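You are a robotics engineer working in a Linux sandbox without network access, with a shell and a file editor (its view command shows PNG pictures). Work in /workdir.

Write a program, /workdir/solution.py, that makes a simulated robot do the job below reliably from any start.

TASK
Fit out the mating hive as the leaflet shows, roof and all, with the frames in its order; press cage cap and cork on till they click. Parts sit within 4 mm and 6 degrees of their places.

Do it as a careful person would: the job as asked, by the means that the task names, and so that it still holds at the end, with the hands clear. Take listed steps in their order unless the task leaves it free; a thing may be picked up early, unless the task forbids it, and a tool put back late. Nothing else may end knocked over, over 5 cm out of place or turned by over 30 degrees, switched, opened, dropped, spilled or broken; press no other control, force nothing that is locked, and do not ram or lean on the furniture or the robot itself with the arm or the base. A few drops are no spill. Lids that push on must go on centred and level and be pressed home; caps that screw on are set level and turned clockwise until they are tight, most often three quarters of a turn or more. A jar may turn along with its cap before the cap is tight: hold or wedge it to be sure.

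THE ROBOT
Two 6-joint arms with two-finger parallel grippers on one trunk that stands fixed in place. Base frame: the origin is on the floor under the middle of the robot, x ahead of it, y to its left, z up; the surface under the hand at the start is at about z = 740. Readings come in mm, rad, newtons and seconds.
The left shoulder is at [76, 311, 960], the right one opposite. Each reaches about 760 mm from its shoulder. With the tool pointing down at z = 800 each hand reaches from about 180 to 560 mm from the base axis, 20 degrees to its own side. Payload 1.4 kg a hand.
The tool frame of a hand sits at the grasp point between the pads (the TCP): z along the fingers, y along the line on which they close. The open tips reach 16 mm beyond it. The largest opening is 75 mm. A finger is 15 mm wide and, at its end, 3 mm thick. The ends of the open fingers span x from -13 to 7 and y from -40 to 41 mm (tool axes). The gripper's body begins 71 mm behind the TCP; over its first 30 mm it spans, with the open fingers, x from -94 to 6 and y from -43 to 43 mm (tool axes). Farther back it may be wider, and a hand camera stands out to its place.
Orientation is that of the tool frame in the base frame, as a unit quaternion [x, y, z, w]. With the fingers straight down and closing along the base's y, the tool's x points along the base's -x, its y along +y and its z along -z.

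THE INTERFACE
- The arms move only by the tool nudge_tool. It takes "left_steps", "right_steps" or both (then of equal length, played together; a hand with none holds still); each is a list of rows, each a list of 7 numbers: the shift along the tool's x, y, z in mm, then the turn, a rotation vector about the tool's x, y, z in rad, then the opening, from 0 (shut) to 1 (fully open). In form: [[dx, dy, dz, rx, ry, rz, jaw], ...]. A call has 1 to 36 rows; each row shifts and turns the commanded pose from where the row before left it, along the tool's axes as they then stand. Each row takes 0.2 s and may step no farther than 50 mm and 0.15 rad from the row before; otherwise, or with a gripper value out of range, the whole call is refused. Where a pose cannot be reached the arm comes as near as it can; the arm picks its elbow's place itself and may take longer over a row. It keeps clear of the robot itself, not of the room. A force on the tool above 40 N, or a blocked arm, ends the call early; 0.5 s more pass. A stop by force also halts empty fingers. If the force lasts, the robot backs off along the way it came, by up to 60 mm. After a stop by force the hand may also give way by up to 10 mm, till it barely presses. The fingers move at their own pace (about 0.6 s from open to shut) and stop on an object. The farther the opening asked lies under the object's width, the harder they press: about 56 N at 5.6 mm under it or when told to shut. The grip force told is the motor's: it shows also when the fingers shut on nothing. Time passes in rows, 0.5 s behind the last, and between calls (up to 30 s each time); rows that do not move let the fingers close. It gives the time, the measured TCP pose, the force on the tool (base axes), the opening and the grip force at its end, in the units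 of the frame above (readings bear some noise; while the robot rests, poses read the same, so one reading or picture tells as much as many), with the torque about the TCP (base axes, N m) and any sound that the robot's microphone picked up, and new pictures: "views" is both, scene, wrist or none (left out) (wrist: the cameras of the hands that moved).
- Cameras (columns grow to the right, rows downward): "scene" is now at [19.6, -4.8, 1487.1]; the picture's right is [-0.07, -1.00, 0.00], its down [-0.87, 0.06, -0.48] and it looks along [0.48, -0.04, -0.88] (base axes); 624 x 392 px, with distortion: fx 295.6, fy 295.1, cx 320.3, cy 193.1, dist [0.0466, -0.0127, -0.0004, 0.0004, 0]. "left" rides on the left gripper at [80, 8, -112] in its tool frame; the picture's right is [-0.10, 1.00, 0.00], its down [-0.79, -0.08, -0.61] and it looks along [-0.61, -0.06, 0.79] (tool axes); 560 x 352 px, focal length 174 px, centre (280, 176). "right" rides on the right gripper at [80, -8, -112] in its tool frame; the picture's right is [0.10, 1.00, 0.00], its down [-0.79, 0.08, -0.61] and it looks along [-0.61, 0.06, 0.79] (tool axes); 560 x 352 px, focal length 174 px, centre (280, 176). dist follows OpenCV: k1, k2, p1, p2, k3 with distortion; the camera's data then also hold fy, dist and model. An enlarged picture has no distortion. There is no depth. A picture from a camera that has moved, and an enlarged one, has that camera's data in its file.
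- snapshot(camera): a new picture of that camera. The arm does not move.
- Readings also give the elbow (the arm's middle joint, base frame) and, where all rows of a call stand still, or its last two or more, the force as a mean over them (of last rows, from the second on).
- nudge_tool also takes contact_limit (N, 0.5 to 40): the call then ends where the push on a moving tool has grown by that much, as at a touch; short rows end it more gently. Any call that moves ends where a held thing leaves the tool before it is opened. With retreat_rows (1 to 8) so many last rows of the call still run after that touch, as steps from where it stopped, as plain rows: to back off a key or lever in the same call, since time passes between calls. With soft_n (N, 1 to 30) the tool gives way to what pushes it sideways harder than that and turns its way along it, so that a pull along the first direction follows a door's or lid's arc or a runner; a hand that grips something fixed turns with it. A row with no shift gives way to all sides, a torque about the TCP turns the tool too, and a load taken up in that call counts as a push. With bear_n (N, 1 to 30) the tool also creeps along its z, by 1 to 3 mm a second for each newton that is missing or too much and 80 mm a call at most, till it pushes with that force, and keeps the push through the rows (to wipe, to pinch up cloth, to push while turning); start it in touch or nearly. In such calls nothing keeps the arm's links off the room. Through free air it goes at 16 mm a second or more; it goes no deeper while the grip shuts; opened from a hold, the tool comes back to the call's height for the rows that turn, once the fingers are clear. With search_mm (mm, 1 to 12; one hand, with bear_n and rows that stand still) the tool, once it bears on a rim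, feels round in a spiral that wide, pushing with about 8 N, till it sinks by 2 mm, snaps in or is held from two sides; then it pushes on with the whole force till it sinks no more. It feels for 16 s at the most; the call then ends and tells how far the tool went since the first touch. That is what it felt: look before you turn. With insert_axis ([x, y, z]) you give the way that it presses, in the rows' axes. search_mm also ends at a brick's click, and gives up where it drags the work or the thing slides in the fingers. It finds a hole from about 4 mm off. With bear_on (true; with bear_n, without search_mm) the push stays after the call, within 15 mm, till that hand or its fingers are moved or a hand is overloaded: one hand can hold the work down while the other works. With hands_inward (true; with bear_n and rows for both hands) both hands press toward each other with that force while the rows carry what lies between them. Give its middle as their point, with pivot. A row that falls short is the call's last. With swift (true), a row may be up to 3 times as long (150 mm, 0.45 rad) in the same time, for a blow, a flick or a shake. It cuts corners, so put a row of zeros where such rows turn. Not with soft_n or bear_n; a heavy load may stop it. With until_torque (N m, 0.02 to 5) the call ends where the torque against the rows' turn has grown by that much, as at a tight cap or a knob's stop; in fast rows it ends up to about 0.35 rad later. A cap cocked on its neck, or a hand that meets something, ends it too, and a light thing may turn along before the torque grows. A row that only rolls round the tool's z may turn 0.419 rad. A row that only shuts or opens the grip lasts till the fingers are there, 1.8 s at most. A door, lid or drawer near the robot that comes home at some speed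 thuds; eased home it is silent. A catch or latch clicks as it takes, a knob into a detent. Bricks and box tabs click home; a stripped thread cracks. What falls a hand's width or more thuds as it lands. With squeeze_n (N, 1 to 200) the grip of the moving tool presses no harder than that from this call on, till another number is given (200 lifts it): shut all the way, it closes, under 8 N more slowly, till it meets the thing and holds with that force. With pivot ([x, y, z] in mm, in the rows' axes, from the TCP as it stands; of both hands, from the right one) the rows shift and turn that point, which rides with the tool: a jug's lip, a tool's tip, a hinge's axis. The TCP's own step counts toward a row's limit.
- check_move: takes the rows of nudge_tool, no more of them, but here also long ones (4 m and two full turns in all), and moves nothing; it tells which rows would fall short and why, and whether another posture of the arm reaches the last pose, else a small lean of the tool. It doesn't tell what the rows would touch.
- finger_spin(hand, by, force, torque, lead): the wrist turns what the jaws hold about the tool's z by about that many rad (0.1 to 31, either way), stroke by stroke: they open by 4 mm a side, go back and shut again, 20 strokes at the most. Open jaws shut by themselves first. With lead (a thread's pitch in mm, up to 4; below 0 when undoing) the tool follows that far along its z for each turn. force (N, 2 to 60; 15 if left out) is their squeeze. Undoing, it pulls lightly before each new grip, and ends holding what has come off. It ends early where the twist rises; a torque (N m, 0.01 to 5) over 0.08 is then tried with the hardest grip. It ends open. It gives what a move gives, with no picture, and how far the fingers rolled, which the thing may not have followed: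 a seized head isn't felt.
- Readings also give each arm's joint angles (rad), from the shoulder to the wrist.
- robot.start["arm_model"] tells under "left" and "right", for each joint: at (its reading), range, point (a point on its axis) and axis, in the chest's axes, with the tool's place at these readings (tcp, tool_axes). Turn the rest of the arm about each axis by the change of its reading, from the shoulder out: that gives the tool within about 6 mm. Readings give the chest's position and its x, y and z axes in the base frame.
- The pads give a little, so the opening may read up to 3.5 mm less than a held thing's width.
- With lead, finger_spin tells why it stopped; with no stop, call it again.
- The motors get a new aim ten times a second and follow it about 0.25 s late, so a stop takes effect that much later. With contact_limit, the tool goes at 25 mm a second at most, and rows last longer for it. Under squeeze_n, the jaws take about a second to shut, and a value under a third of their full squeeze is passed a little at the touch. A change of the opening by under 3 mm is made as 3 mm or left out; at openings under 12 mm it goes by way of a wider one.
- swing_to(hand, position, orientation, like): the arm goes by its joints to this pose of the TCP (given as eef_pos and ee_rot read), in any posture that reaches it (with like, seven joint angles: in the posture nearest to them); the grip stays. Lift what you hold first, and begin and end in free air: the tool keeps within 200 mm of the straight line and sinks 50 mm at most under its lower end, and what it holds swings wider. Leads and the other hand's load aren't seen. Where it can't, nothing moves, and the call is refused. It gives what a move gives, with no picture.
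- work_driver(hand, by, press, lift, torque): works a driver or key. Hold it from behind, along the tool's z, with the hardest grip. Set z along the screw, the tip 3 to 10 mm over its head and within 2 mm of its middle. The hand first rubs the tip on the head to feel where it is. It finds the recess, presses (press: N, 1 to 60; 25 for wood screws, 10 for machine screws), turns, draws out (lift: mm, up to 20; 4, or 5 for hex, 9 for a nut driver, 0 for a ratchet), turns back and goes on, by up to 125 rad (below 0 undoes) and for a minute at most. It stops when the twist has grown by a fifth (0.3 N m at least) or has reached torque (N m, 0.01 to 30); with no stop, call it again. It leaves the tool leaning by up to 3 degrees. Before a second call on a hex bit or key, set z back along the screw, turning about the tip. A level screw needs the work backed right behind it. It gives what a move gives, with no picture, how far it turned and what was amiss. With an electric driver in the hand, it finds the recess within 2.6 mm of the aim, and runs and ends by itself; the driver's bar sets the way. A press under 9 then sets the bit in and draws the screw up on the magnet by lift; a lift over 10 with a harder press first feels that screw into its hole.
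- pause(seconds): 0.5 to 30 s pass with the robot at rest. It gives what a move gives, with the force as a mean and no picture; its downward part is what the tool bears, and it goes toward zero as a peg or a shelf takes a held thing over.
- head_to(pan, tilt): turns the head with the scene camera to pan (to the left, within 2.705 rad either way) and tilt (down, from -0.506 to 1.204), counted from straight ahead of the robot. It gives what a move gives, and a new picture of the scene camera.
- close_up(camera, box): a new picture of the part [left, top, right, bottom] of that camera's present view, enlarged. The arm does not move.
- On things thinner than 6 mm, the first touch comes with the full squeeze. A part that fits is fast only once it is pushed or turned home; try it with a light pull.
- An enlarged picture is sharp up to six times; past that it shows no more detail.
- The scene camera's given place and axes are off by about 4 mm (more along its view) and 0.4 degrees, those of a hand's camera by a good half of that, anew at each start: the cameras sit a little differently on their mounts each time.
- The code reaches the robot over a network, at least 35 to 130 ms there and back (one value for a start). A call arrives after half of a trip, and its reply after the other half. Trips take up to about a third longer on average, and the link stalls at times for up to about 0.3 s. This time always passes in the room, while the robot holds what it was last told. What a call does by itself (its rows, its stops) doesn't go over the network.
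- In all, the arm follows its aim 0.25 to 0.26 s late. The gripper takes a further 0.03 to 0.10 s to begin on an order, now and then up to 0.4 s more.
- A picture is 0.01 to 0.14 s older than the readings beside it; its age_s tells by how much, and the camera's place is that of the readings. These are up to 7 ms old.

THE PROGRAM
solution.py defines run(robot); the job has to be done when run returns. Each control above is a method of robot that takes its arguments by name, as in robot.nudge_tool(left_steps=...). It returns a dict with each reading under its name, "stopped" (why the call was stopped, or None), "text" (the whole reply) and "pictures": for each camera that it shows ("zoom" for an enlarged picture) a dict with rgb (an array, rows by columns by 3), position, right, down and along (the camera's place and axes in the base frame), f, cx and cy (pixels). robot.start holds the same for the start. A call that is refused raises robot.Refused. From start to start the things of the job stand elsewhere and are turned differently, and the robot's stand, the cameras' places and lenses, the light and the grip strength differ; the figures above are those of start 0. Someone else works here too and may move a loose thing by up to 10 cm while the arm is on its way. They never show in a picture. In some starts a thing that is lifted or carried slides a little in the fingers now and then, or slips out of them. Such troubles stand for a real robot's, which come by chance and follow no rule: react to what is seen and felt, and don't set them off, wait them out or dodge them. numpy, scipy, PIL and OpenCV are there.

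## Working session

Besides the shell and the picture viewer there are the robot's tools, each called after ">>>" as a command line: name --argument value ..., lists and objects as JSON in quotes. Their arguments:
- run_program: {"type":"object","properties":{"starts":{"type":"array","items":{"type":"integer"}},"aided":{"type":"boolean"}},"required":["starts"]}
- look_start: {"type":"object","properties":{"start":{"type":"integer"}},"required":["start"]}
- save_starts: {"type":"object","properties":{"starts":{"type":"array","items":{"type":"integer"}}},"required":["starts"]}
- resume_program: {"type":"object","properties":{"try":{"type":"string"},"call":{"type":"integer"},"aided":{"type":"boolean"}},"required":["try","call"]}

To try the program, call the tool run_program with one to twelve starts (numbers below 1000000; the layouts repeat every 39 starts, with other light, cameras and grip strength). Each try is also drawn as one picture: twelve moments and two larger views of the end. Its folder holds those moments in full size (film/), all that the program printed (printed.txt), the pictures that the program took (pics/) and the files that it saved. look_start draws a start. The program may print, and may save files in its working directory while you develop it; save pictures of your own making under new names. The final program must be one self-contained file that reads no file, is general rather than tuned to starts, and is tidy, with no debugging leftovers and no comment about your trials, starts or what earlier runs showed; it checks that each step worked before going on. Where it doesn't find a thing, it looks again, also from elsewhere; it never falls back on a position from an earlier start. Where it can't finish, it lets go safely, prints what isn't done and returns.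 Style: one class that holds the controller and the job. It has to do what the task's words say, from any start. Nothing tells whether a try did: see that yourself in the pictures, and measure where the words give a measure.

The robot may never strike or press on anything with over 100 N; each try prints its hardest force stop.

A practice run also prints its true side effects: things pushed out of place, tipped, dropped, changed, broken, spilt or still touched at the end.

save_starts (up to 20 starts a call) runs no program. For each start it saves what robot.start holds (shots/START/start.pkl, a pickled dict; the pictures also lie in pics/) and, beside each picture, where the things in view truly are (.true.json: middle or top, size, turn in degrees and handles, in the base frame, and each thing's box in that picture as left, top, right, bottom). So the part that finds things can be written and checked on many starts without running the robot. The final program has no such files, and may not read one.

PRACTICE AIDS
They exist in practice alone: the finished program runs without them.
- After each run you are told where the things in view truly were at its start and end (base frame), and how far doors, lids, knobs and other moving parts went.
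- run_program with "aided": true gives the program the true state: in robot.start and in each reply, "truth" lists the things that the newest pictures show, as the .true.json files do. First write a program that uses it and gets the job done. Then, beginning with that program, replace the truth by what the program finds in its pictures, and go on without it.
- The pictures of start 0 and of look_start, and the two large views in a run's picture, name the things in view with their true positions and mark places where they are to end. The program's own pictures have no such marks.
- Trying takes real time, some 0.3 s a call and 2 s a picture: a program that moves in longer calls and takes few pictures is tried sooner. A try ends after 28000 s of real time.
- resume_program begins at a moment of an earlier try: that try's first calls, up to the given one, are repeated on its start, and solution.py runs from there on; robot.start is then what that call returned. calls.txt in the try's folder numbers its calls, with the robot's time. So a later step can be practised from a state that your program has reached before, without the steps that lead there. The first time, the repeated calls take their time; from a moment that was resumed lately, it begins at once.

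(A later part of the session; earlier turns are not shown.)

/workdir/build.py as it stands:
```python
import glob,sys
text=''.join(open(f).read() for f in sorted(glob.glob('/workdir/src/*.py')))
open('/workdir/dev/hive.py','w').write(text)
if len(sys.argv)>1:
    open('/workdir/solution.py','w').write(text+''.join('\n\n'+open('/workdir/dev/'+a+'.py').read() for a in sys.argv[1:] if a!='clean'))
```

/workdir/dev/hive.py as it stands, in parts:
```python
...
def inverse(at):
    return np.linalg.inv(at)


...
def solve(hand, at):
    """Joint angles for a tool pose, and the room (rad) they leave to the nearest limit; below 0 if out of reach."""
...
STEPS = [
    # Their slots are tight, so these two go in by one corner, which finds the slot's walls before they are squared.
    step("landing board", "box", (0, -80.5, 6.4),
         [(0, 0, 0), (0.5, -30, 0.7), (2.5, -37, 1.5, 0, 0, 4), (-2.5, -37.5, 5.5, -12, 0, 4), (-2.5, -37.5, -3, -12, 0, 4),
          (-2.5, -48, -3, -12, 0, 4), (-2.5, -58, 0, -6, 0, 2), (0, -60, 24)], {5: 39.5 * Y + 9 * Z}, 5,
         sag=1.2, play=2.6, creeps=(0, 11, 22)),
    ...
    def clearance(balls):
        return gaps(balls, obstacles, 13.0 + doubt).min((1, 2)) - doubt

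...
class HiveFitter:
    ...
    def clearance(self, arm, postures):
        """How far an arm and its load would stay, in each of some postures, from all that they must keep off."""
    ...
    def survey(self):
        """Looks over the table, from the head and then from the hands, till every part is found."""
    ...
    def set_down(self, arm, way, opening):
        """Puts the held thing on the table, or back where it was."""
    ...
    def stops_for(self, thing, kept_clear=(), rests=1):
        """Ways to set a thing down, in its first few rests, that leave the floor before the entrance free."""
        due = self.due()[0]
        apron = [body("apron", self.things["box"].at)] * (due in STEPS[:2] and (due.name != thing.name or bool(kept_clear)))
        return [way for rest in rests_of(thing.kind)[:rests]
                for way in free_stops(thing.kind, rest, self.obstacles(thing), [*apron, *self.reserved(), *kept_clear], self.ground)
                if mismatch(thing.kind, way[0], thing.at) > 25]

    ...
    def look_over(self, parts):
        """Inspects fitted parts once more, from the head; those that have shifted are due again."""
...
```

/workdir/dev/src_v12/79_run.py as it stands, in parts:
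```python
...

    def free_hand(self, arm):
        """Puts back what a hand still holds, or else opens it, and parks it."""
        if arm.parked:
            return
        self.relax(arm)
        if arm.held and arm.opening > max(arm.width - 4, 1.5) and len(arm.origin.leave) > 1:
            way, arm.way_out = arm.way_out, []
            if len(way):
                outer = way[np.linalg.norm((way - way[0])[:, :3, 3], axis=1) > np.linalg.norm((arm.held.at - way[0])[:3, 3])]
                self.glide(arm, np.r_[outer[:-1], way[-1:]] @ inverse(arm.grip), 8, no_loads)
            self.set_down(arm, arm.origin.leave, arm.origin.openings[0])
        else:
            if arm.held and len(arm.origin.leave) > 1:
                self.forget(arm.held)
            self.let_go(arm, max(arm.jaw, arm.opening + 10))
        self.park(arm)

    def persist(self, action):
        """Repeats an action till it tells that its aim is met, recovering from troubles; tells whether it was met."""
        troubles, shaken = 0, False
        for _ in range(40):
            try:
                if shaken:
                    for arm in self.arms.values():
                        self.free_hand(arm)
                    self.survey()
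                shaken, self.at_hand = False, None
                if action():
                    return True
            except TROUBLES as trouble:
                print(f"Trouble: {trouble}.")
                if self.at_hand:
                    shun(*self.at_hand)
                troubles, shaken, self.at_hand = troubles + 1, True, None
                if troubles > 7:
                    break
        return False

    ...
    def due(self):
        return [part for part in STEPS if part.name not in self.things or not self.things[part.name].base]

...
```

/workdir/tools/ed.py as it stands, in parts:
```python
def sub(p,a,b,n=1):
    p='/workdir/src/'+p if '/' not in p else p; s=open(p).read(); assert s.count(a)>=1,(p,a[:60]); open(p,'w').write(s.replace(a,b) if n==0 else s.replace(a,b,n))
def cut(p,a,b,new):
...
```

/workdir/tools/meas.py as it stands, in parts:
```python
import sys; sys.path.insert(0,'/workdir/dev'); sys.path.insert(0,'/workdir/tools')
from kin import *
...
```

```bash
cd /workdir; cat > /tmp/e5.py <<'EOF'
import sys; sys.path[:0]=['/workdir/tools','/workdir']
from ed import *
sub('79_run.py','''            self.set_down(arm, arm.origin.leave, arm.origin.openings[0])''','''            self.set_down(arm, self.way_down(arm), arm.origin.openings[0])''')
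sub('79_run.py','''    def free_hand(self, arm):''','''    def way_down(self, arm):
        """The way back for a hand's load or, if that is no longer to be had, the handiest way to set it down."""
        def ease(way):
            postures, rooms = solve(arm.hand, way[[0, -1]] @ inverse(arm.grip))
            return min(100 * rooms.min(), self.clearance(arm, postures[1:])[0], 25)

        if ease(arm.origin.leave) > 1:
            return arm.origin.leave
        stops = self.stops_for(arm.held, rests=4)
        return max(stops, key=lambda way: ease(way) + 5 * way[0, 2, 2], default=arm.origin.leave)

    def free_hand(self, arm):''')
sub('79_run.py','''                    self.survey()
                shaken''','''                    self.survey()
                    self.look_over([part for part in STEPS for due in self.due()[:1] if part.name in (due.base, due.guide)])
                shaken''')
EOF
python3 /tmp/e5.py; python3 build.py; cat src/40_fit.py
```

```text
# ---------------------------------------------------------------- fitting shapes to pictures

TONES = np.array([[0.33, 0.45, 0.22], [1.0, -1.0, 0.0], [0.25, 0.35, -0.6]])  # from the logs of red, green, blue
WELL_BORNE = 0.42
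SWELLING = 0.3
TABLE_TONE = np.array([4.55, 0.32, 0.34])
PAINT_TONES, PAINT_SPREADS = np.split(np.array(list(COLOURS.values())), 2, axis=1)


def tones(colours):
    return np.log(colours.clip(0) + 8) @ TONES.T


def tone_of(paint, normal):
    return PAINT_TONES[paint] + (1 - normal[..., 2:].clip(0)) * SIDE_SHADE


def camera_pose(picture):
    return frame_of(picture["position"], np.array(picture["down"]), np.array(picture["along"]))


def view_of(picture, at, blind=()):
    """A picture from a camera pose; blind lists the balls that hide parts of it."""
    blind = np.reshape(blind, (-1, 4))
    return Record(at=at, f=picture["f"], centre=np.array([picture["cx"], picture["cy"]]) - 0.5,
                  size=np.array(picture["rgb"].shape[1::-1]), table=TABLE_TONE,
                  blind=blind[np.linalg.norm(blind[:, :3] - at[:3, 3], axis=1) > 65],
                  image=cv2.GaussianBlur(picture["rgb"].astype(np.float32), (0, 0), 0.7))


def balance(view, usual):
    """The table's tone in a view: the commonest one near the usual one."""
    spots = np.array(list(product(np.arange(260, 860, 12), np.arange(-560, 560, 12), [TABLE])))
    seen = tones(sample(view.image, project(view, spots[in_sight(view, spots)])[0]))
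    tone = usual
    for _ in range(8):
        weights = np.exp(-0.5 * (((seen - tone) / [0.25, 0.035, 0.035]) ** 2).sum(1))
        tone = (weights @ seen + 40 * usual) / (weights.sum() + 40)
    return tone


def project(view, points):
    """Pixels and depths of points."""
    local = carry(inverse(view.at), points)
    return view.centre + view.f * local[..., :2] / local[..., 2:].clip(1), local[..., 2]


def rays_of(view, pixels):
    return unit(np.c_[(pixels - view.centre) / view.f, np.ones(len(pixels))]) @ view.at[:3, :3].T


def sample(image, pixels):
    flat = pixels.reshape(-1, 2).astype(np.float32)
    rows = np.pad(flat, ((0, 1024 - len(flat) % 1024), (0, 0))).reshape(-1, 1024, 2)
    values = cv2.remap(image, rows, None, cv2.INTER_LINEAR, borderMode=cv2.BORDER_REPLICATE)
    return values.reshape(-1, *image.shape[2:])[:len(flat)].reshape(pixels.shape[:-1] + image.shape[2:])


def cast(eye, rays, bodies):
    """What unit rays from an eye meet first: distance, number of the body (-1 for none), paint and normal."""
    count = len(rays)
    far, who, paint, normal = np.full(count, 1e5), np.full(count, -1), np.zeros(count, int), np.tile(Z, (count, 1))
    for number, thing in enumerate(bodies):
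        origin, local = carry(inverse(thing.at), eye), rays @ thing.at[:3, :3]
        offsets = thing.shape.middles - origin
        beyond = (offsets ** 2).sum(1) - (thing.shape.halves ** 2).sum(1)
        close = (offsets @ local.T > np.sqrt(beyond.clip(0))[:, None]) | (beyond < 0)[:, None]
        for index in np.flatnonzero(close.any(1)):
            part, which = thing.shape.pieces[index], np.flatnonzero(close[index])
            slope = local[which] @ part.planes[:, :3].T + 1e-12
            cuts = -(part.planes[:, :3] @ origin + part.planes[:, 3]) / slope
            entries = np.where(slope < 0, cuts, -1e9)
            entry = entries.max(1)
            hit = (entry > 1) & (entry < np.minimum(np.where(slope < 0, 1e9, cuts).min(1), far[which]))
            which = which[hit]
            far[which], who[which], paint[which] = entry[hit], number, part.paint
            normal[which] = part.planes[entries[hit].argmax(1), :3] @ thing.at[:3, :3].T
    return far, who, paint, normal


def in_sight(view, points, border=4):
    """Whether points lie in the picture and behind none of its blind balls."""
    pixels, depth = project(view, points)
    offsets, middles = points - view.at[:3, 3], view.blind[:, :3] - view.at[:3, 3]
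    along = unit(offsets) @ middles.T
    hidden = (((middles ** 2).sum(1) - along ** 2 < view.blind[:, 3] ** 2) & (along > 0)
              & (along < np.linalg.norm(offsets, axis=-1, keepdims=True) + view.blind[:, 3]))
    return (depth > 25) & ((pixels > border) & (pixels < view.size - border)).all(-1) & ~hidden.any(-1)


def in_the_dark(points, bodies):
    """Whether points lie deep in the feeder, where nothing can be made out."""
    return np.any([(np.abs(carry(inverse(thing.at), points) - 30 * Z) < (20, 55, 32)).all(-1)
                   for thing in bodies if thing.kind == "feeder"], axis=0)


def telling_edges(thing, bodies):
    """A body's edges; but not the rim of the box under the crown board, for it would be taken for that board's edge."""
    edges, top = thing.shape.edges, thing.at @ SEATS["crown board"]
    covered = thing.kind == "box" and any(
        other.kind == "crown board" and (np.abs((inverse(top) @ other.at)[:3, 3]) < (30, 30, 12)).all() for other in bodies)
    return edges[edges[:, :2, 2].min(1) < 120] if covered else edges


def outline(view, bodies, wanted, points_each=220):
    """Points on those edges of the wanted bodies that should show, with what lies to both sides of each."""
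    eye, points, tangents, owners = view.at[:3, 3], [], [], []
    for number, thing in enumerate(bodies):
        if not among(thing, wanted):
            continue
        edges = telling_edges(thing, bodies)
        facing = np.einsum("ek,efk->ef", carry(inverse(thing.at), eye) - edges[:, 0], edges[:, 2:]) > 0
        sharp = (edges[:, 2] * edges[:, 3]).sum(1) < 0.7
        ends = carry(thing.at, edges[(facing.sum(1) == 1) | (facing.all(1) & sharp), :2])
        lengths = np.linalg.norm(np.diff(project(view, ends)[0], axis=1)[:, 0], axis=1).clip(0, 900)
        step = np.clip(lengths.sum() / points_each / 2, 2.5, 14)
        marks, bounds = np.arange(step / 2, lengths.sum(), step), np.cumsum(lengths)
        edge = np.searchsorted(bounds, marks)
        tangent = ends[edge, 1] - ends[edge, 0]
        points.append(ends[edge, 1] - tangent * ((bounds[edge] - marks) / lengths[edge])[:, None])
        tangents.append(tangent)
        owners.append(np.full(len(edge), number))
    keep = in_sight(view, np.concatenate(points)) & ~in_the_dark(np.concatenate(points), bodies)
    points, tangents, owners = (np.concatenate(rows)[keep] for rows in (points, tangents, owners))
    across = unit(np.cross(points - eye, tangents))
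    rays = unit(np.r_[points - 0.06 * across, points + 0.06 * across] - eye)
    far, who, paint, normal = (v.reshape(2, len(points), *v.shape[1:]) for v in cast(eye, rays, bodies))
    keep = ((np.abs(far.min(0) - np.linalg.norm(points - eye, axis=1)) < 1) & (who == owners).any(0)
            & (((normal[0] * normal[1]).sum(1) < 0.85) | (paint[0] != paint[1]) | (np.abs(far[0] - far[1]) > 2)))
    points, across = points[keep], across[keep]
    pixels, depth = project(view, points)
    flat = across @ view.at[:3, :2]
    push = across * (view.f / depth / np.linalg.norm(flat, axis=1))[:, None]
    return Record(points=points, tangents=unit(tangents[keep]), owner=owners[keep], pixels=pixels, across=unit(flat),
                  scale=view.f / depth, slopes=np.c_[push, np.cross(points, push)], paint=paint[:, keep],
                  normal=normal[:, keep], outward=np.diff(1.0 * (who != owners), axis=0)[0, keep])


def edge_weight(marks, before, after, strength):
    """How much a step in tone looks like the edge that the outline expects there."""
    wanted, spreads = tone_of(marks.paint, marks.normal)[:, :, None], PAINT_SPREADS[marks.paint][:, :, None]
    step, seen = wanted[1] - wanted[0], (after - before) * [1, 3, 3]
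    misfit = np.log1p((((np.array([before, after]) - wanted) / (spreads + 0.15 * np.abs(step))) ** 2).mean(-1)).sum(0)
    step = step * [1, 3, 3]
    alike = (seen * step).sum(-1) / (np.linalg.norm(seen, axis=-1) + 0.03) / (np.linalg.norm(step, axis=-1) + 0.15)
    return 1 / (1 + np.exp(4.1 - 8 * strength / (strength + 0.1) + 0.8 * misfit - 1.3 * alike))


def crossings(view, marks, reach):
    """For each outline point the likeliest edges across it within reach: offsets (px) and weights."""
    offsets = np.arange(-reach - 4, reach + 5)
    line = marks.pixels[:, None] + offsets[:, None] * marks.across[:, None]
    aside = marks.across[:, None, ::-1] * [-1.5, 1.5]
    colour = sum(sample(view.image, line + k * aside) for k in (-1, 0, 1)) / 3
    rise = (colour[:, 2:] - colour[:, :-2]) / (cv2.blur(colour, (5, 1))[:, 1:-1] + 8)
    strength = np.linalg.norm(rise @ TONES.T * [1, 1.5, 1.5], axis=2)
    left, middle, right = strength[:, 2:-4], strength[:, 3:-3], strength[:, 4:-2]
    tone = tones(colour) - view.table
    weight = edge_weight(marks, tone[:, 2:-6], tone[:, 6:-2], middle) * ((middle >= left) & (middle > right))
    best = np.argsort(-weight, axis=1)[:, :3 + reach // 10]
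    places = offsets[4:-4] + (0.5 * (left - right) / np.minimum(left - 2 * middle + right, -1e-6)).clip(-1, 1)
    return np.take_along_axis(places, best, 1), np.take_along_axis(weight, best, 1)


def agree(slopes, places, weights, blur, worth, start, guesses):
    """Refines guesses for the unknowns till the outline lies on edges; gives the best and its covariance."""
    def pull(values, width):
        return weights * np.exp(-0.5 * ((places - (values @ slopes.T)[..., None]) / width[:, None]) ** 2)

    def merit(values, width):
        return np.log(0.1 + pull(values, width).sum(-1)) @ worth - 0.5 * ((start + values) ** 2).sum(-1)

    spread = np.sqrt(np.mean(((guesses - guesses[0]) @ slopes.T) ** 2))
    wide = np.clip(spread / 4, 2, 7)
    values = guesses[np.argsort(-merit(guesses, np.hypot(blur, wide)))[:12]]
    values[-1] = guesses[0]
    for extra in wide * np.array([1, 0.85, 0.7, 0.55, 0.4, 0.3, 0.2, 0.1, 0, 0, 0]):
        width = np.hypot(blur, extra)
        pulls = pull(values, width)
        share = worth / width ** 2 / (0.1 + pulls.sum(-1))
        stiffness = (slopes.T * (share * pulls.sum(-1))[:, None]) @ slopes + np.eye(len(start))
        values = np.linalg.solve(stiffness, (share * (pulls * places).sum(-1) @ slopes - start)[..., None])[..., 0]
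    best = merit(values, blur).argmax()
    return values[best], np.linalg.inv(stiffness[best]), pull(values[best], 1.5 * blur).max(-1)


def fit(views, bodies, wanted, play, stages=(0, 1, 2)):
    """Moves bodies and cameras till the wanted bodies' outlines lie on the edges in the views.

    play lists what may move together, and by which twists (one standard deviation each); later stages search
    more narrowly. Each body may also look a little fatter or thinner than its shape. Gives the amounts of the
    twists, their covariance, and for each wanted body's name how well it is borne out (0 to 1) and by how many points.
    """
    numbers = [number for number, thing in enumerate(bodies) if among(thing, wanted)]
    count = sum(twists.shape[1] for _, twists in play) + len(numbers)
    movers, column = {}, 0
    for members, twists in play:
        for member in members:
            moves = movers.setdefault(id(member), (member, member.at, np.zeros((6, count))))[2]
            moves[:, column:column + twists.shape[1]] = twists
        column += twists.shape[1]

    def moves_of(member):
        return movers[id(member)][2] if id(member) in movers else np.zeros((6, count))

    body_moves = np.array([moves_of(thing) for thing in bodies])
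    amounts, covariance, dice = np.zeros(count), np.eye(count), np.random.default_rng(0)
    owners = support = np.zeros(0)
    for stage in stages if wanted else ():
        rows = []
        for view in views:
            marks = outline(view, bodies, wanted, 220 if stage else 110)
            if len(marks.points):
                slopes = np.einsum("nt,ntk->nk", marks.slopes, body_moves[marks.owner] - moves_of(view))
                slopes[:, column:] = (SWELLING * marks.outward * marks.scale)[:, None] * np.equal.outer(marks.owner, numbers)
                spread = np.percentile(np.linalg.norm(slopes, axis=1), 90)
                rows.append((view, marks, slopes, np.clip(2.2 * spread / 4 ** stage, 6, 70)))
        if not rows:
            break
        reach = int(max(row[3] for row in rows))
        places, weights = (np.concatenate(column) for column in zip(*[crossings(v, m, reach) for v, m, _, _ in rows]))
        slopes, owners = np.concatenate([row[2] for row in rows]), np.concatenate([row[1].owner for row in rows])
        places -= slopes[:, column:] @ amounts[column:, None]
        blur = np.hypot(0.7, 0.4 * np.concatenate([row[1].scale for row in rows]))
        guesses = dice.normal(size=((700, 60, 12)[stage], count)) / 4 ** stage
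        guesses[0] = 0
        step, covariance, support = agree(slopes.astype(np.float32), places.astype(np.float32), weights, blur,
                                          np.full(len(blur), 0.25), amounts, guesses.astype(np.float32))
        amounts = amounts + step
        for member, start, moves in movers.values():
            member.at = motion(moves @ amounts) @ start
    borne = {bodies[n].name: (support[owners == n].sum() / max((owners == n).sum(), 1), int((owners == n).sum())) for n in numbers}
    return Record(amounts=amounts, covariance=covariance, borne=borne)


def support(result, *things):
    """How well a fit bears some things out, or all of them."""
    shares, counts = np.reshape([result.borne[thing.name] for thing in things] or list(result.borne.values()), (-1, 2)).T
    return shares @ counts / (counts.sum() + 8)


def around(at, reach):
    return at[:3, 3] + reach * np.r_[np.eye(3), -np.eye(3)]


def box_around(view, points, least, most):
    """The part of a view to enlarge, within limits, so that it shows some points."""
    pixels = project(view, points)[0].clip(0, view.size)
    half = view.size / 2 * np.clip((1.15 * np.ptp(pixels, axis=0) / view.size).max(), 1 / most, 1 / least)
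    middle = ((pixels.min(0) + pixels.max(0)) / 2).clip(half, view.size - half)
    return np.r_[middle - half, middle + half].round().astype(int).tolist()


def stitch(pictures):
    """One picture from enlarged parts of the same view."""
    f = np.mean([p["f"] for p in pictures])
    low = np.min([-f / p["f"] * np.array([p["cx"], p["cy"]]) for p in pictures], axis=0)
    high = np.max([f / p["f"] * (np.array(p["rgb"].shape[1::-1]) - [p["cx"], p["cy"]]) for p in pictures], axis=0)
    size = tuple(int(v) for v in high - low)
    total, weights = np.zeros((*size[::-1], 3), np.float32), np.full((*size[::-1], 1), 1e-9, np.float32)
    for p in pictures:
        k = f / p["f"]
        warp = np.array([[k, 0, k * (0.5 - p["cx"]) - low[0] - 0.5], [0, k, k * (0.5 - p["cy"]) - low[1] - 0.5]])
        weight = cv2.warpAffine(np.ones(p["rgb"].shape[:2], np.float32), warp, size, borderValue=1e-6)[..., None]
        total += weight * cv2.warpAffine(p["rgb"], warp, size, flags=cv2.INTER_CUBIC, borderMode=cv2.BORDER_REPLICATE)
        weights += weight
    return {**pictures[0], "rgb": total / weights, "f": f, "cx": -low[0], "cy": -low[1]}
```

```bash
cd /workdir; cat src/77_slide.py; cat dev/hooks.py; cat tools/mock.py
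```

```text
    # ------------------------------------------------------------ sliding

    def drag(self, thing, route):
        """Pinches a thing and slides it along as much of a route as one hold allows."""
        stroke = choose_stroke(thing.kind, route, self.obstacles(thing) + self.riders(thing)[1:])
        if not stroke:
            raise RuntimeError(f"no hand can slide the {thing.name}")
        arm = self.pinch(thing, stroke)
        grip = inverse(tool_of(arm)) @ thing.at
        try:
            self.glide(arm, stroke.join[1:] @ inverse(grip), 8,
                       lambda tools: drag_loads(thing.kind, tools @ grip, carry(tools, 10 * Z)))
        finally:
            at = tool_of(arm) @ grip
            self.shift(thing, pose((*at[:2, 3], TABLE), heading(at) * Z))
        self.let_go(arm, stroke.openings[1])
        self.sight(arm, thing)

    def sweep(self, arm, thing, stroke, way):
        """Makes a stroke against a thing: leads the shut fingers, or what they hold, along a way."""
        self.at_hand = stroke.options, stroke.tool
        way, change = inverse(thing.at) @ way, inverse(stroke.poses[0]) @ stroke.poses[-1]

        def tools():
            return thing.at @ way @ inverse(arm.grip) if arm.held else thing.at @ way

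        self.travel(arm, RISING[-1] @ tools()[0], 0)
        self.sight(arm, thing, with_head=bool(arm.held))
        way = tools()
        tip = carry(arm.grip, 0 * Z) if arm.held else 12 * Z
        shift, weights = (way[-1] - way[0])[:3, 3], miss_weights(Z, 1.3, 30 if arm.held else 15)
        direction, length = unit(shift), np.linalg.norm(shift)
        self.glide(arm, [RISING[1] @ way[0]], 8)
        self.settle(arm, RISING[1] @ way[0], tip, weights, 2, 3)
        self.glide(arm, way[:1], 5, no_loads)
        for mark in between(way[0], way[-1], np.r_[np.arange(4, length, 12) / length, 1, 1]):
            mend = correction(arm, mark, tip, weights)
            if mend.miss > 45:
                break
            self.nudge(arm, np.linspace(arm.aim, mend.aim, 3)[1:])
        start, thing.at = thing.at, thing.at @ change
        self.relax(arm)
        self.glide(arm, pose(-10 * direction) @ RISING[[0, 1, 3]] @ tool_of(arm))
        result = self.look(arm, with_head=True, unsure=thing, guesses=between(start, thing.at, [0.75, 0.5, 0]))
        if support(result, thing) < WELL_BORNE + 0.15:
            self.refind(thing, result.views, 70)
        if mismatch(thing.kind, thing.at, start) < mismatch(thing.kind, thing.at, start @ change):
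            shun(*self.at_hand, 6)

    def shove(self, thing, stroke):
        """Moves a thing with a stroke; where that takes the rake, the float may have to be brought to hand first."""
        if not stroke.raking:
            self.sweep(self.arms[stroke.hand], thing, stroke, stroke.way)
            return
        rake, self.at_hand = self.things["float"], (stroke.options, stroke.tool)
        obstacles, lanes = self.obstacles(rake), lanes_of(thing, [stroke])
        backward = np.r_[RISING[-1:] @ stroke.way[-1], stroke.way[::-1]] @ RAKE_GRIP
        moves = choose_moves(grasps_of(rake.kind), lifting_way(rake.kind, rake.at, obstacles), [backward],
                             partial(self.stops_for, rake, lanes, 4), obstacles, self.ground)
        if not moves:
            if lifting_cost(rake, obstacles) < np.inf or not self.clear_away(rake, lanes, [thing]):
                shun(stroke.options, stroke.tool, 15)
        elif len(moves) > 1:
            self.move_to_stop(rake, moves[0])
        else:
            arm = self.take(rake, moves[0])
            self.sweep(arm, thing, stroke, moves[0].join[:0:-1])
            self.set_down(arm, moves[0].leave, moves[0].openings[0])
import pickle, time, traceback, json
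np.set_printoptions(precision=1,suppress=True,linewidth=200)
KIND={'hive box':'box','mouse guard':'guard','frame feeder':'feeder','feeder float':'float','queen cage':'cage','cage cap':'cap','feed cork':'cork','hive roof':'roof','frame rack':'rack'}
def dd(A,B): return np.r_[B[:3,3]-A[:3,3],turn_of(B@inverse(A))/DEG]
def V(v,p=1): return '['+' '.join(('%.*f'%(p,x)).replace('-0.0','0').replace('.0','') if p else '%d'%round(x) for x in v)+']'
class Dev(HiveFitter):
    def __init__(s,robot):
        s.f=open('log.txt','w'); s.log=[]; s.t=0; s.n=0; s.truth=[]; s.t0=time.time(); s.looks=[]; s.np=0; s.alltruth={}
        super().__init__(robot)
    def say(s,*a): print('%d|%.0f'%(s.n,s.t),*a,file=s.f,flush=True)
    def state(s):
        return dict(things={n:(t.kind,t.at,t.base) for n,t in s.things.items()},ground=s.ground,lost=dict(s.lost),clicked=set(s.clicked),head=s.head and Record(**{**vars(s.head),'image':None}),
            arms={h:{**vars(a),'held':a.held and a.held.name,'lens':None,'origin':a.origin} for h,a in s.arms.items()},n=s.n,t=s.t)
    def restore(s,S):
        s.things={n:Record(**{**vars(body(k,at,n)),'base':b}) for n,(k,at,b) in S['things'].items()}; s.ground,s.clicked,s.head,s.n,s.lost=S['ground'],S['clicked'],S['head'],S['n'],S.get('lost',{})
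        for h,a in S['arms'].items(): vars(s.arms[h]).update({**a,'lens':s.arms[h].lens,'held':a['held'] and s.things[a['held']]})
    def order(s,control,**k):
        s.n+=1
        try: r=super().order(control,**k)
        except RuntimeError: s.n-=1; raise
        s.t=r.get('time_s',s.t); s.reply=r
        extra=[l for l in r.get('text','').split('\n') if l and not l.startswith(('time_s','left_','right_','chest','head pan','left joints','right joints','stops so far'))]
        if r.get('stopped') or (extra and control not in('snapshot','close_up','head_to')): s.say('   !',control,r.get('stopped'),extra)
        if r.get('truth') is not None and r.get('pictures'):
            s.truth=[t for t in s.truth or [] if k.get('camera')=='scene' and all(t['name']!=u['name'] for u in r['truth'])]*(s.log[-1][1] in('snapshot','close_up') if s.log else 0)+r['truth']
            for t in s.truth: s.alltruth[t['name']+(str(np.round(np.array(t['centre'])/15)) if t['name']=='brood frame' else '')]=t
        s.log.append((s.n,control,{h:(a.aim,a.q,a.opening,a.held and a.held.name,a.sag,a.slack,r.get(h+'_contact_force'),r.get(h+'_ft_torque')) for h,a in s.arms.items()},s.t))
        return r
    def force(s,arm): return V(s.reply.get(arm.hand+'_contact_force',[0]),0)
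    def true_rel(s,thing,truth=None):
        "estimate minus truth of a thing's middle, relative to the box where it is seen"
        def T(th):
            c=[t for t in truth or s.truth or [] if KIND.get(t['name'],t['name'])==th.kind]
            return min(c,key=lambda t:np.linalg.norm(t['centre']-middle_of(th))) if c else None
        t=T(thing)
        if not t: return ''
        e=middle_of(thing)-t['centre']; b=s.things.get('box'); tb=b and T(b); out='err'+V(e); tilt=np.arccos(thing.at[2,2].clip(-1,1))/DEG
        if t['tilt'] or tilt>2: out+=' tilt %s/%.0f'%(t['tilt'],tilt)
        if tb and thing is not b:
            eb=middle_of(b)-tb['centre']; loc=(np.array(t['centre'])-tb['centre'])@spin(Z,tb['yaw']*DEG)[:3,:3]+b.shape.middle-thing.shape.middle
            if np.linalg.norm(loc[:2])<150: out='rel'+V((e-eb)@b.at[:3,:3])+out[out.index(']')+1:]+' TRUE%s y%.0f'%(V(loc),wrap((t['yaw']-tb['yaw'])*DEG)/DEG)
        return out
    def interpret(s,views,carrier=None,unsure=None,loose=False,guesses=(),depth=2.5):
        pre=s.state(); r=super().interpret(views,carrier,unsure,loose,guesses,depth)
        s.looks.append(dict(n=s.n,hand=carrier and carrier.hand,pre=pre,post=s.state(),unsure=unsure and unsure.name,loose=loose,guesses=guesses,views=[Record(**{**vars(v),'image':None}) for v in r.views],truth=s.truth))
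        if not carrier: s.say('  head %.2f %s %.2f %s'%(support(r),unsure.name[:5],support(r,unsure),s.true_rel(unsure)))
        return r
    def look(s,arm,focus=None,with_head=False,beside=None,**k):
        e0=tool_of(arm); g0=arm.grip if arm.held else None; s.truth=[]
        r=super().look(arm,focus,with_head,beside,**k); ch=[t for t in [arm.held,k.get('unsure')] if t]
        s.say('  look',arm.hand[0],V(dd(e0,tool_of(arm))[:3]),'' if g0 is None else 'grip'+V(dd(pose(),inverse(arm.grip)@g0),0),'%.2f'%support(r),'st%.2f'%s.stereo(arm,tool_of(arm)) if with_head and arm.held else '',' ; '.join('%s %.2f %s'%(t.name[:5],support(r,t),s.true_rel(t)) for t in ch))
        return r
    def settle(s,arm,goal,point,weights,within,tries=5):
        m0=correction(arm,goal,point,weights).miss; n=s.n; super().settle(arm,goal,point,weights,within,tries)
        if s.n>n: s.say('  settle %.1f>%.1f/%d'%(m0,correction(arm,goal,point,weights).miss,s.n-n))
    def pinch(s,thing,move):
        s.say('PINCH',thing.name,move.hand,'cost %.1f'%move.cost,'open',V(move.openings,0),'tool',V(move.tool[:3,3],0),'z',V((thing.at@move.tool)[:3,2]*10,0),'at',V(middle_of(thing),0))
        try: return super().pinch(thing,move)
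        finally: s.say('  opening',s.arms[move.hand].opening)
    def feed(s,arm,at,point,lag=5.5):
        ok=super().feed(arm,at,point,lag); s.say('  feed','%.1f'%ok,V(dd(at,arm.held.at)),s.force(arm)); return ok
    def press(s,arm,force,till):
        a=tool_of(arm); super().press(arm,force,till); s.say('  press',V(dd(a,tool_of(arm))),s.force(arm),s.heard)
    def click_home(s,arm,part): s.say('  click_home',clicked(s.heard)); super().click_home(arm,part)
    def show(s,arm,near,base): s.say('  show'); super().show(arm,near,base)
    def edge_away(s,arm): r=super().edge_away(arm); s.say('  ! edge_away',r); return r
    def drag(s,thing,route): s.say('DRAG',thing.name,V(dd(route[0],route[-1]),0)); super().drag(thing,route)
    def shove(s,thing,st): s.say('SHOVE',thing.name,st.hand,'rake'*int(st.raking),V(middle_of(body(thing.kind,st.poses[-1]))-middle_of(thing),0),V(dd(thing.at,st.poses[-1])[5:],0)); a=thing.at; m=middle_of(thing); super().shove(thing,st); s.say('  shoved',V(middle_of(thing)-m,0),V(dd(a,thing.at)[5:],0))
    def move_to_stop(s,thing,m): s.say('STOP',thing.name,V(m.join[0,:3,3],0)); super().move_to_stop(thing,m)
    def refind(s,thing,views,reach): a=thing.at; c=super().refind(thing,views,reach); s.say('  refind',thing.name,'%.2f'%c,V(dd(a,thing.at),0),s.true_rel(thing)); return c
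    def inspect(s,part,arm=None):
        ok=super().inspect(part,arm); sh,tu=off_seat(part.kind,s.things[part.name].at,s.things[part.base].at@part.seat); s.say('RESULT',part.name,ok,V(sh),V(tu/DEG)); return ok
    def seek(s,names,views,least,*a):
        had=set(s.things); d=super().seek(names,views,least,*a); T=list(s.alltruth.values())
        new=[t for n,t in s.things.items() if n not in had]
        if new or d: s.say('  seek',' ; '.join('%s%s %.2f %s'%('?'*any(t is o for o in d),t.name[:9],credit(t.proof),s.true_rel(t,T)) for t in new+d))
        return d
    def survey(s):
        s.say('SURVEY'); first=not s.head; ok=super().survey()
        if first: s.leaf()
        return ok
    def leaf(s):
        if 'leaflet' in s.things:
            p=s.order('close_up',camera='scene',box=box_around(s.head,corners_of(s.things['leaflet']),2,6))['pictures']['zoom']; cv2.imwrite('leaf.png',p['rgb'][...,::-1])
    def persist(s,action):
        def logged():
            pickle.dump(s.state(),open('state%d.pkl'%s.n,'wb'))
            try: return action()
            except RuntimeError as e: s.say('TROUBLE',e); raise
        return super().persist(logged)
    def close(s):
        pickle.dump(dict(log=s.log,looks=s.looks),open('data.pkl','wb')); pickle.dump(s.alltruth,open('alltruth.pkl','wb')); s.say('real %.0f cpu %.0f'%(time.time()-s.t0,time.process_time()))
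def main(robot,job):
    d=Dev(robot)
    try: job(d)
    except Exception: d.say(traceback.format_exc()); print('CRASH',traceback.format_exc()[-300:])
    finally: d.close()
"planning-only run of the whole job with ideal arms"
from data import *
import traceback
START=pickle.load(open('/workdir/shots/0/start.pkl','rb'))
GROUNDS=pickle.load(open('/workdir/dev/grounds.pkl','rb'))
HEAD=pickle.load(open(sorted(glob.glob('/workdir/runs/027_start7/state*.pkl'),key=len)[-1],'rb'))['head']
def where(): return '<'.join('%s:%d'%(f.name,f.lineno) for f in traceback.extract_stack()[-3:-5:-1])
class Fake: start=START
class Mock(HiveFitter):
    def __init__(s,k,verbose=False):
        W=layouts()[k]
        super().__init__(Fake); s.things=W; s.ground=GROUNDS[k]; s.head=HEAD
        for a in s.arms.values(): a.q=a.aim=solve(a.hand,PARKING[a.hand])[0]; a.parked=True
        s.ev=[]; s.k=k; s.v=verbose; s.rows=0; s.nl=0; s.width=0; s.target=None
    def say(s,t):
        s.ev.append(t)
        if s.v: print('  ',t,flush=True)
    def survey(s): return True
    def forget(s,t): pass
    def relax(s,arm): pass
    def drive(s,arm,path,speed,loads=None):
        P=paced(arm.hand,np.r_[[arm.q],path],speed); s.rows+=len(P)+4; T=forward(arm.hand,P)
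        balls=np.concatenate([carry_balls(T,hand_balls(arm.hand,arm.opening)),arm_balls(arm.hand,P)[:,3:]],1)
        for o in s.obstacles(arm.held,s.target):
            g=gaps(balls,[o]).min()
            if g<-.5: s.say('HIT(%s %.0f %s)'%(o.name,g,where()))
        if over_table(balls).min()<-2: s.say('HIT(table %.0f %s)'%(over_table(balls).min(),where()))
        arm.q=arm.aim=P[-1]; arm.parked=False; arm.opening=arm.jaw if arm.jaw else arm.opening
        s.follow(arm,arm.grip)
    def settle(s,arm,goal,point,weights,within,tries=5):
        q,r=solve(arm.hand,goal)
        if r<0: s.say('UNREACH')
        arm.q=q; s.rows+=10
        if arm.held: arm.held.at=tool_of(arm)@arm.grip
    def nudge(s,arm,aims,**k):
        arm.aim=within_limits(aims[-1]); arm.q=arm.q.clip(arm.aim-SLACK,arm.aim+SLACK); s.rows+=5; s.follow(arm,arm.grip)
        if os.environ.get('TRACE'): print('   tip',tool_of(arm)[:3,3].round(1))
    def set_jaws(s,arm,o): arm.jaw=min(o,75); arm.opening=arm.jaw or s.width-1; s.rows+=5
    def press(s,*a): s.heard='snap'; s.rows+=20
    def look(s,arm,*a,**k): s.nl+=1; return Record(borne={n:(1,100) for n in s.things},views=[])
    def pinch(s,thing,move): s.width=move.width; s.target=thing; return super().pinch(thing,move)
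    def drag(s,thing,route): s.say('drag(%s)'%thing.name[:5]); super().drag(thing,route)
    def shove(s,thing,st): s.say('%s(%s,%s%.0f,%.0f)'%('rake' if st.raking else 'shove',thing.name[:5],st.hand[0],np.linalg.norm((st.way[-1]-st.way[0])[:3,3]),diff(thing.at,st.poses[-1])[5])); super().shove(thing,st)
    def sweep(s,arm,thing,st,way):
        s.target=thing
        if not arm.held: arm.opening=0
        else: s.say('sweep(%s %s)'%(arm.hand[0],(arm.grip@inverse(RAKE_GRIP))[2,2].round(2)))
        super().sweep(arm,thing,st,way)
    def move_to_stop(s,thing,m): s.say('stop(%s,%s%.0f)'%(thing.name[:5],m.hand[0],m.cost)); super().move_to_stop(thing,m)
    def insert(s,arm,part,way,gates,engaged):
        s.say('%s:%s%.0f'%(part.name[:3],arm.hand[0],arm.origin.cost)); super().insert(arm,part,way,gates,engaged); s.eng=engaged
    def show(s,arm,near,base):
        super().show(arm,near,base)
        if s.v: print('      show %.2f -> %.2f'%(s.stereo(arm,near),s.stereo(arm,tool_of(arm))))
    def slide(s,th,b,staying):
        if s.v: print('     slide',th.name,[t.name for t in staying],th.at[:2,3].round(),'->',b.route[-1][:2,3].round(),round(heading(b.route[-1])/DEG),len(b.route),[t.name for t in b.blockers],flush=True)
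        return super().slide(th,b,staying)
    def edge_away(s,arm): s.say('EDGE'); return super().edge_away(arm)
    def look_over(s,parts): return True
    def unblock(s,thing,goals,moves,staying):
        t=time.time(); n=len(s.ev); r=super().unblock(thing,goals,moves,staying)
        if moves and r: s.ev.insert(n,'<%s%.0f>'%(thing.name[:3],price(moves)))
        return r
    def feed(s,arm,at,point,lag=0): s.glide(arm,[at@inverse(arm.grip)],5); return 0
    def inspect(s,part,arm=None):
        th=s.things[part.name]; seat=s.things[part.base].at@part.seat
        if part.name!='guard' or s.eng:
            c=seat@likenesses(part.kind); th.at=c[np.linalg.norm(turn_of(c@inverse(th.at)),axis=1).argmin()]
        return s.sits_right(part)
    def persist(s,action):
        for _ in range(40):
            try:
                if action(): return True
            except RuntimeError as e: s.say('FAIL(%s)'%e); raise StopIteration
        s.say('FAIL(loop)')
def failed(k):
    m=Mock(k,True)
    for n,(kind,at,base) in pickle.load(open('/tmp/f/%d.pkl'%k,'rb')).items(): m.things[n].at,m.things[n].base=at,base
    return m
def fromrun(run,n,v=True):
    m=Mock(0,v); fs=sorted(glob.glob('/workdir/runs/%s/state*.pkl'%run),key=lambda f:int(f.split('state')[-1][:-4]))
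    f=[f for f in fs if int(f.split('state')[-1][:-4])<=n][-1]; S=pickle.load(open(f,'rb'))
    m.things={n:Record(**{**vars(body(k,at,n)),'base':b}) for n,(k,at,b) in S['things'].items()}; m.ground=S['ground']; m.clicked=S['clicked']
    return m
if __name__=='__main__':
    import io,contextlib
    for k in map(int,sys.argv[1:]):
        t=time.time(); m=Mock(k,not os.environ.get('QUIET'))
        try:
            with contextlib.redirect_stdout(sys.stdout if m.v else io.StringIO()): m.run()
        except StopIteration: pass
        except Exception: m.say(traceback.format_exc())
        if any('FAIL' in e for e in m.ev):
            from top import top
            os.makedirs('/tmp/f',exist_ok=True); pickle.dump({n:(t.kind,t.at,t.base) for n,t in m.things.items()},open('/tmp/f/%d.pkl'%k,'wb'))
            cv2.imwrite('/tmp/f/%d.png'%k,top(m.things.values(),k=.42,title='%d %s'%(k,m.ev[-1][:60])))
        print(k,'%.0fs sim%.0f looks%d'%(time.time()-t,m.rows*.2,m.nl),' '.join(m.ev),flush=True)
```

```bash
cd /workdir/tools; export OMP_NUM_THREADS=1; (QUIET=1 timeout 500 python3 -u mock.py 0 > /tmp/m0.txt 2>&1 &) ; QUIET=1 timeout 500 python3 -u mock.py 38; sleep 5; cat /tmp/m0.txt; cd ..; python3 build.py hooks full; cp -r src dev/src_v13
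```

```text
38 116s sim1001 looks108 rake(landi,l80,12) sweep(l 0.98) stop(landi,l20) shove(guard,l60,-19) stop(cork,r2) drag(box) stop(float,r3) stop(cage,r5) stop(landi,l6) lan:l12 stop(guard,l18) gua:l12 gua:r2 fou:l8 bro:l8 sec:l9 hon:l11 fee:l11 flo:r3 cro:r3 cag:r8 cor:r3 cap:r13 roo:r12
```

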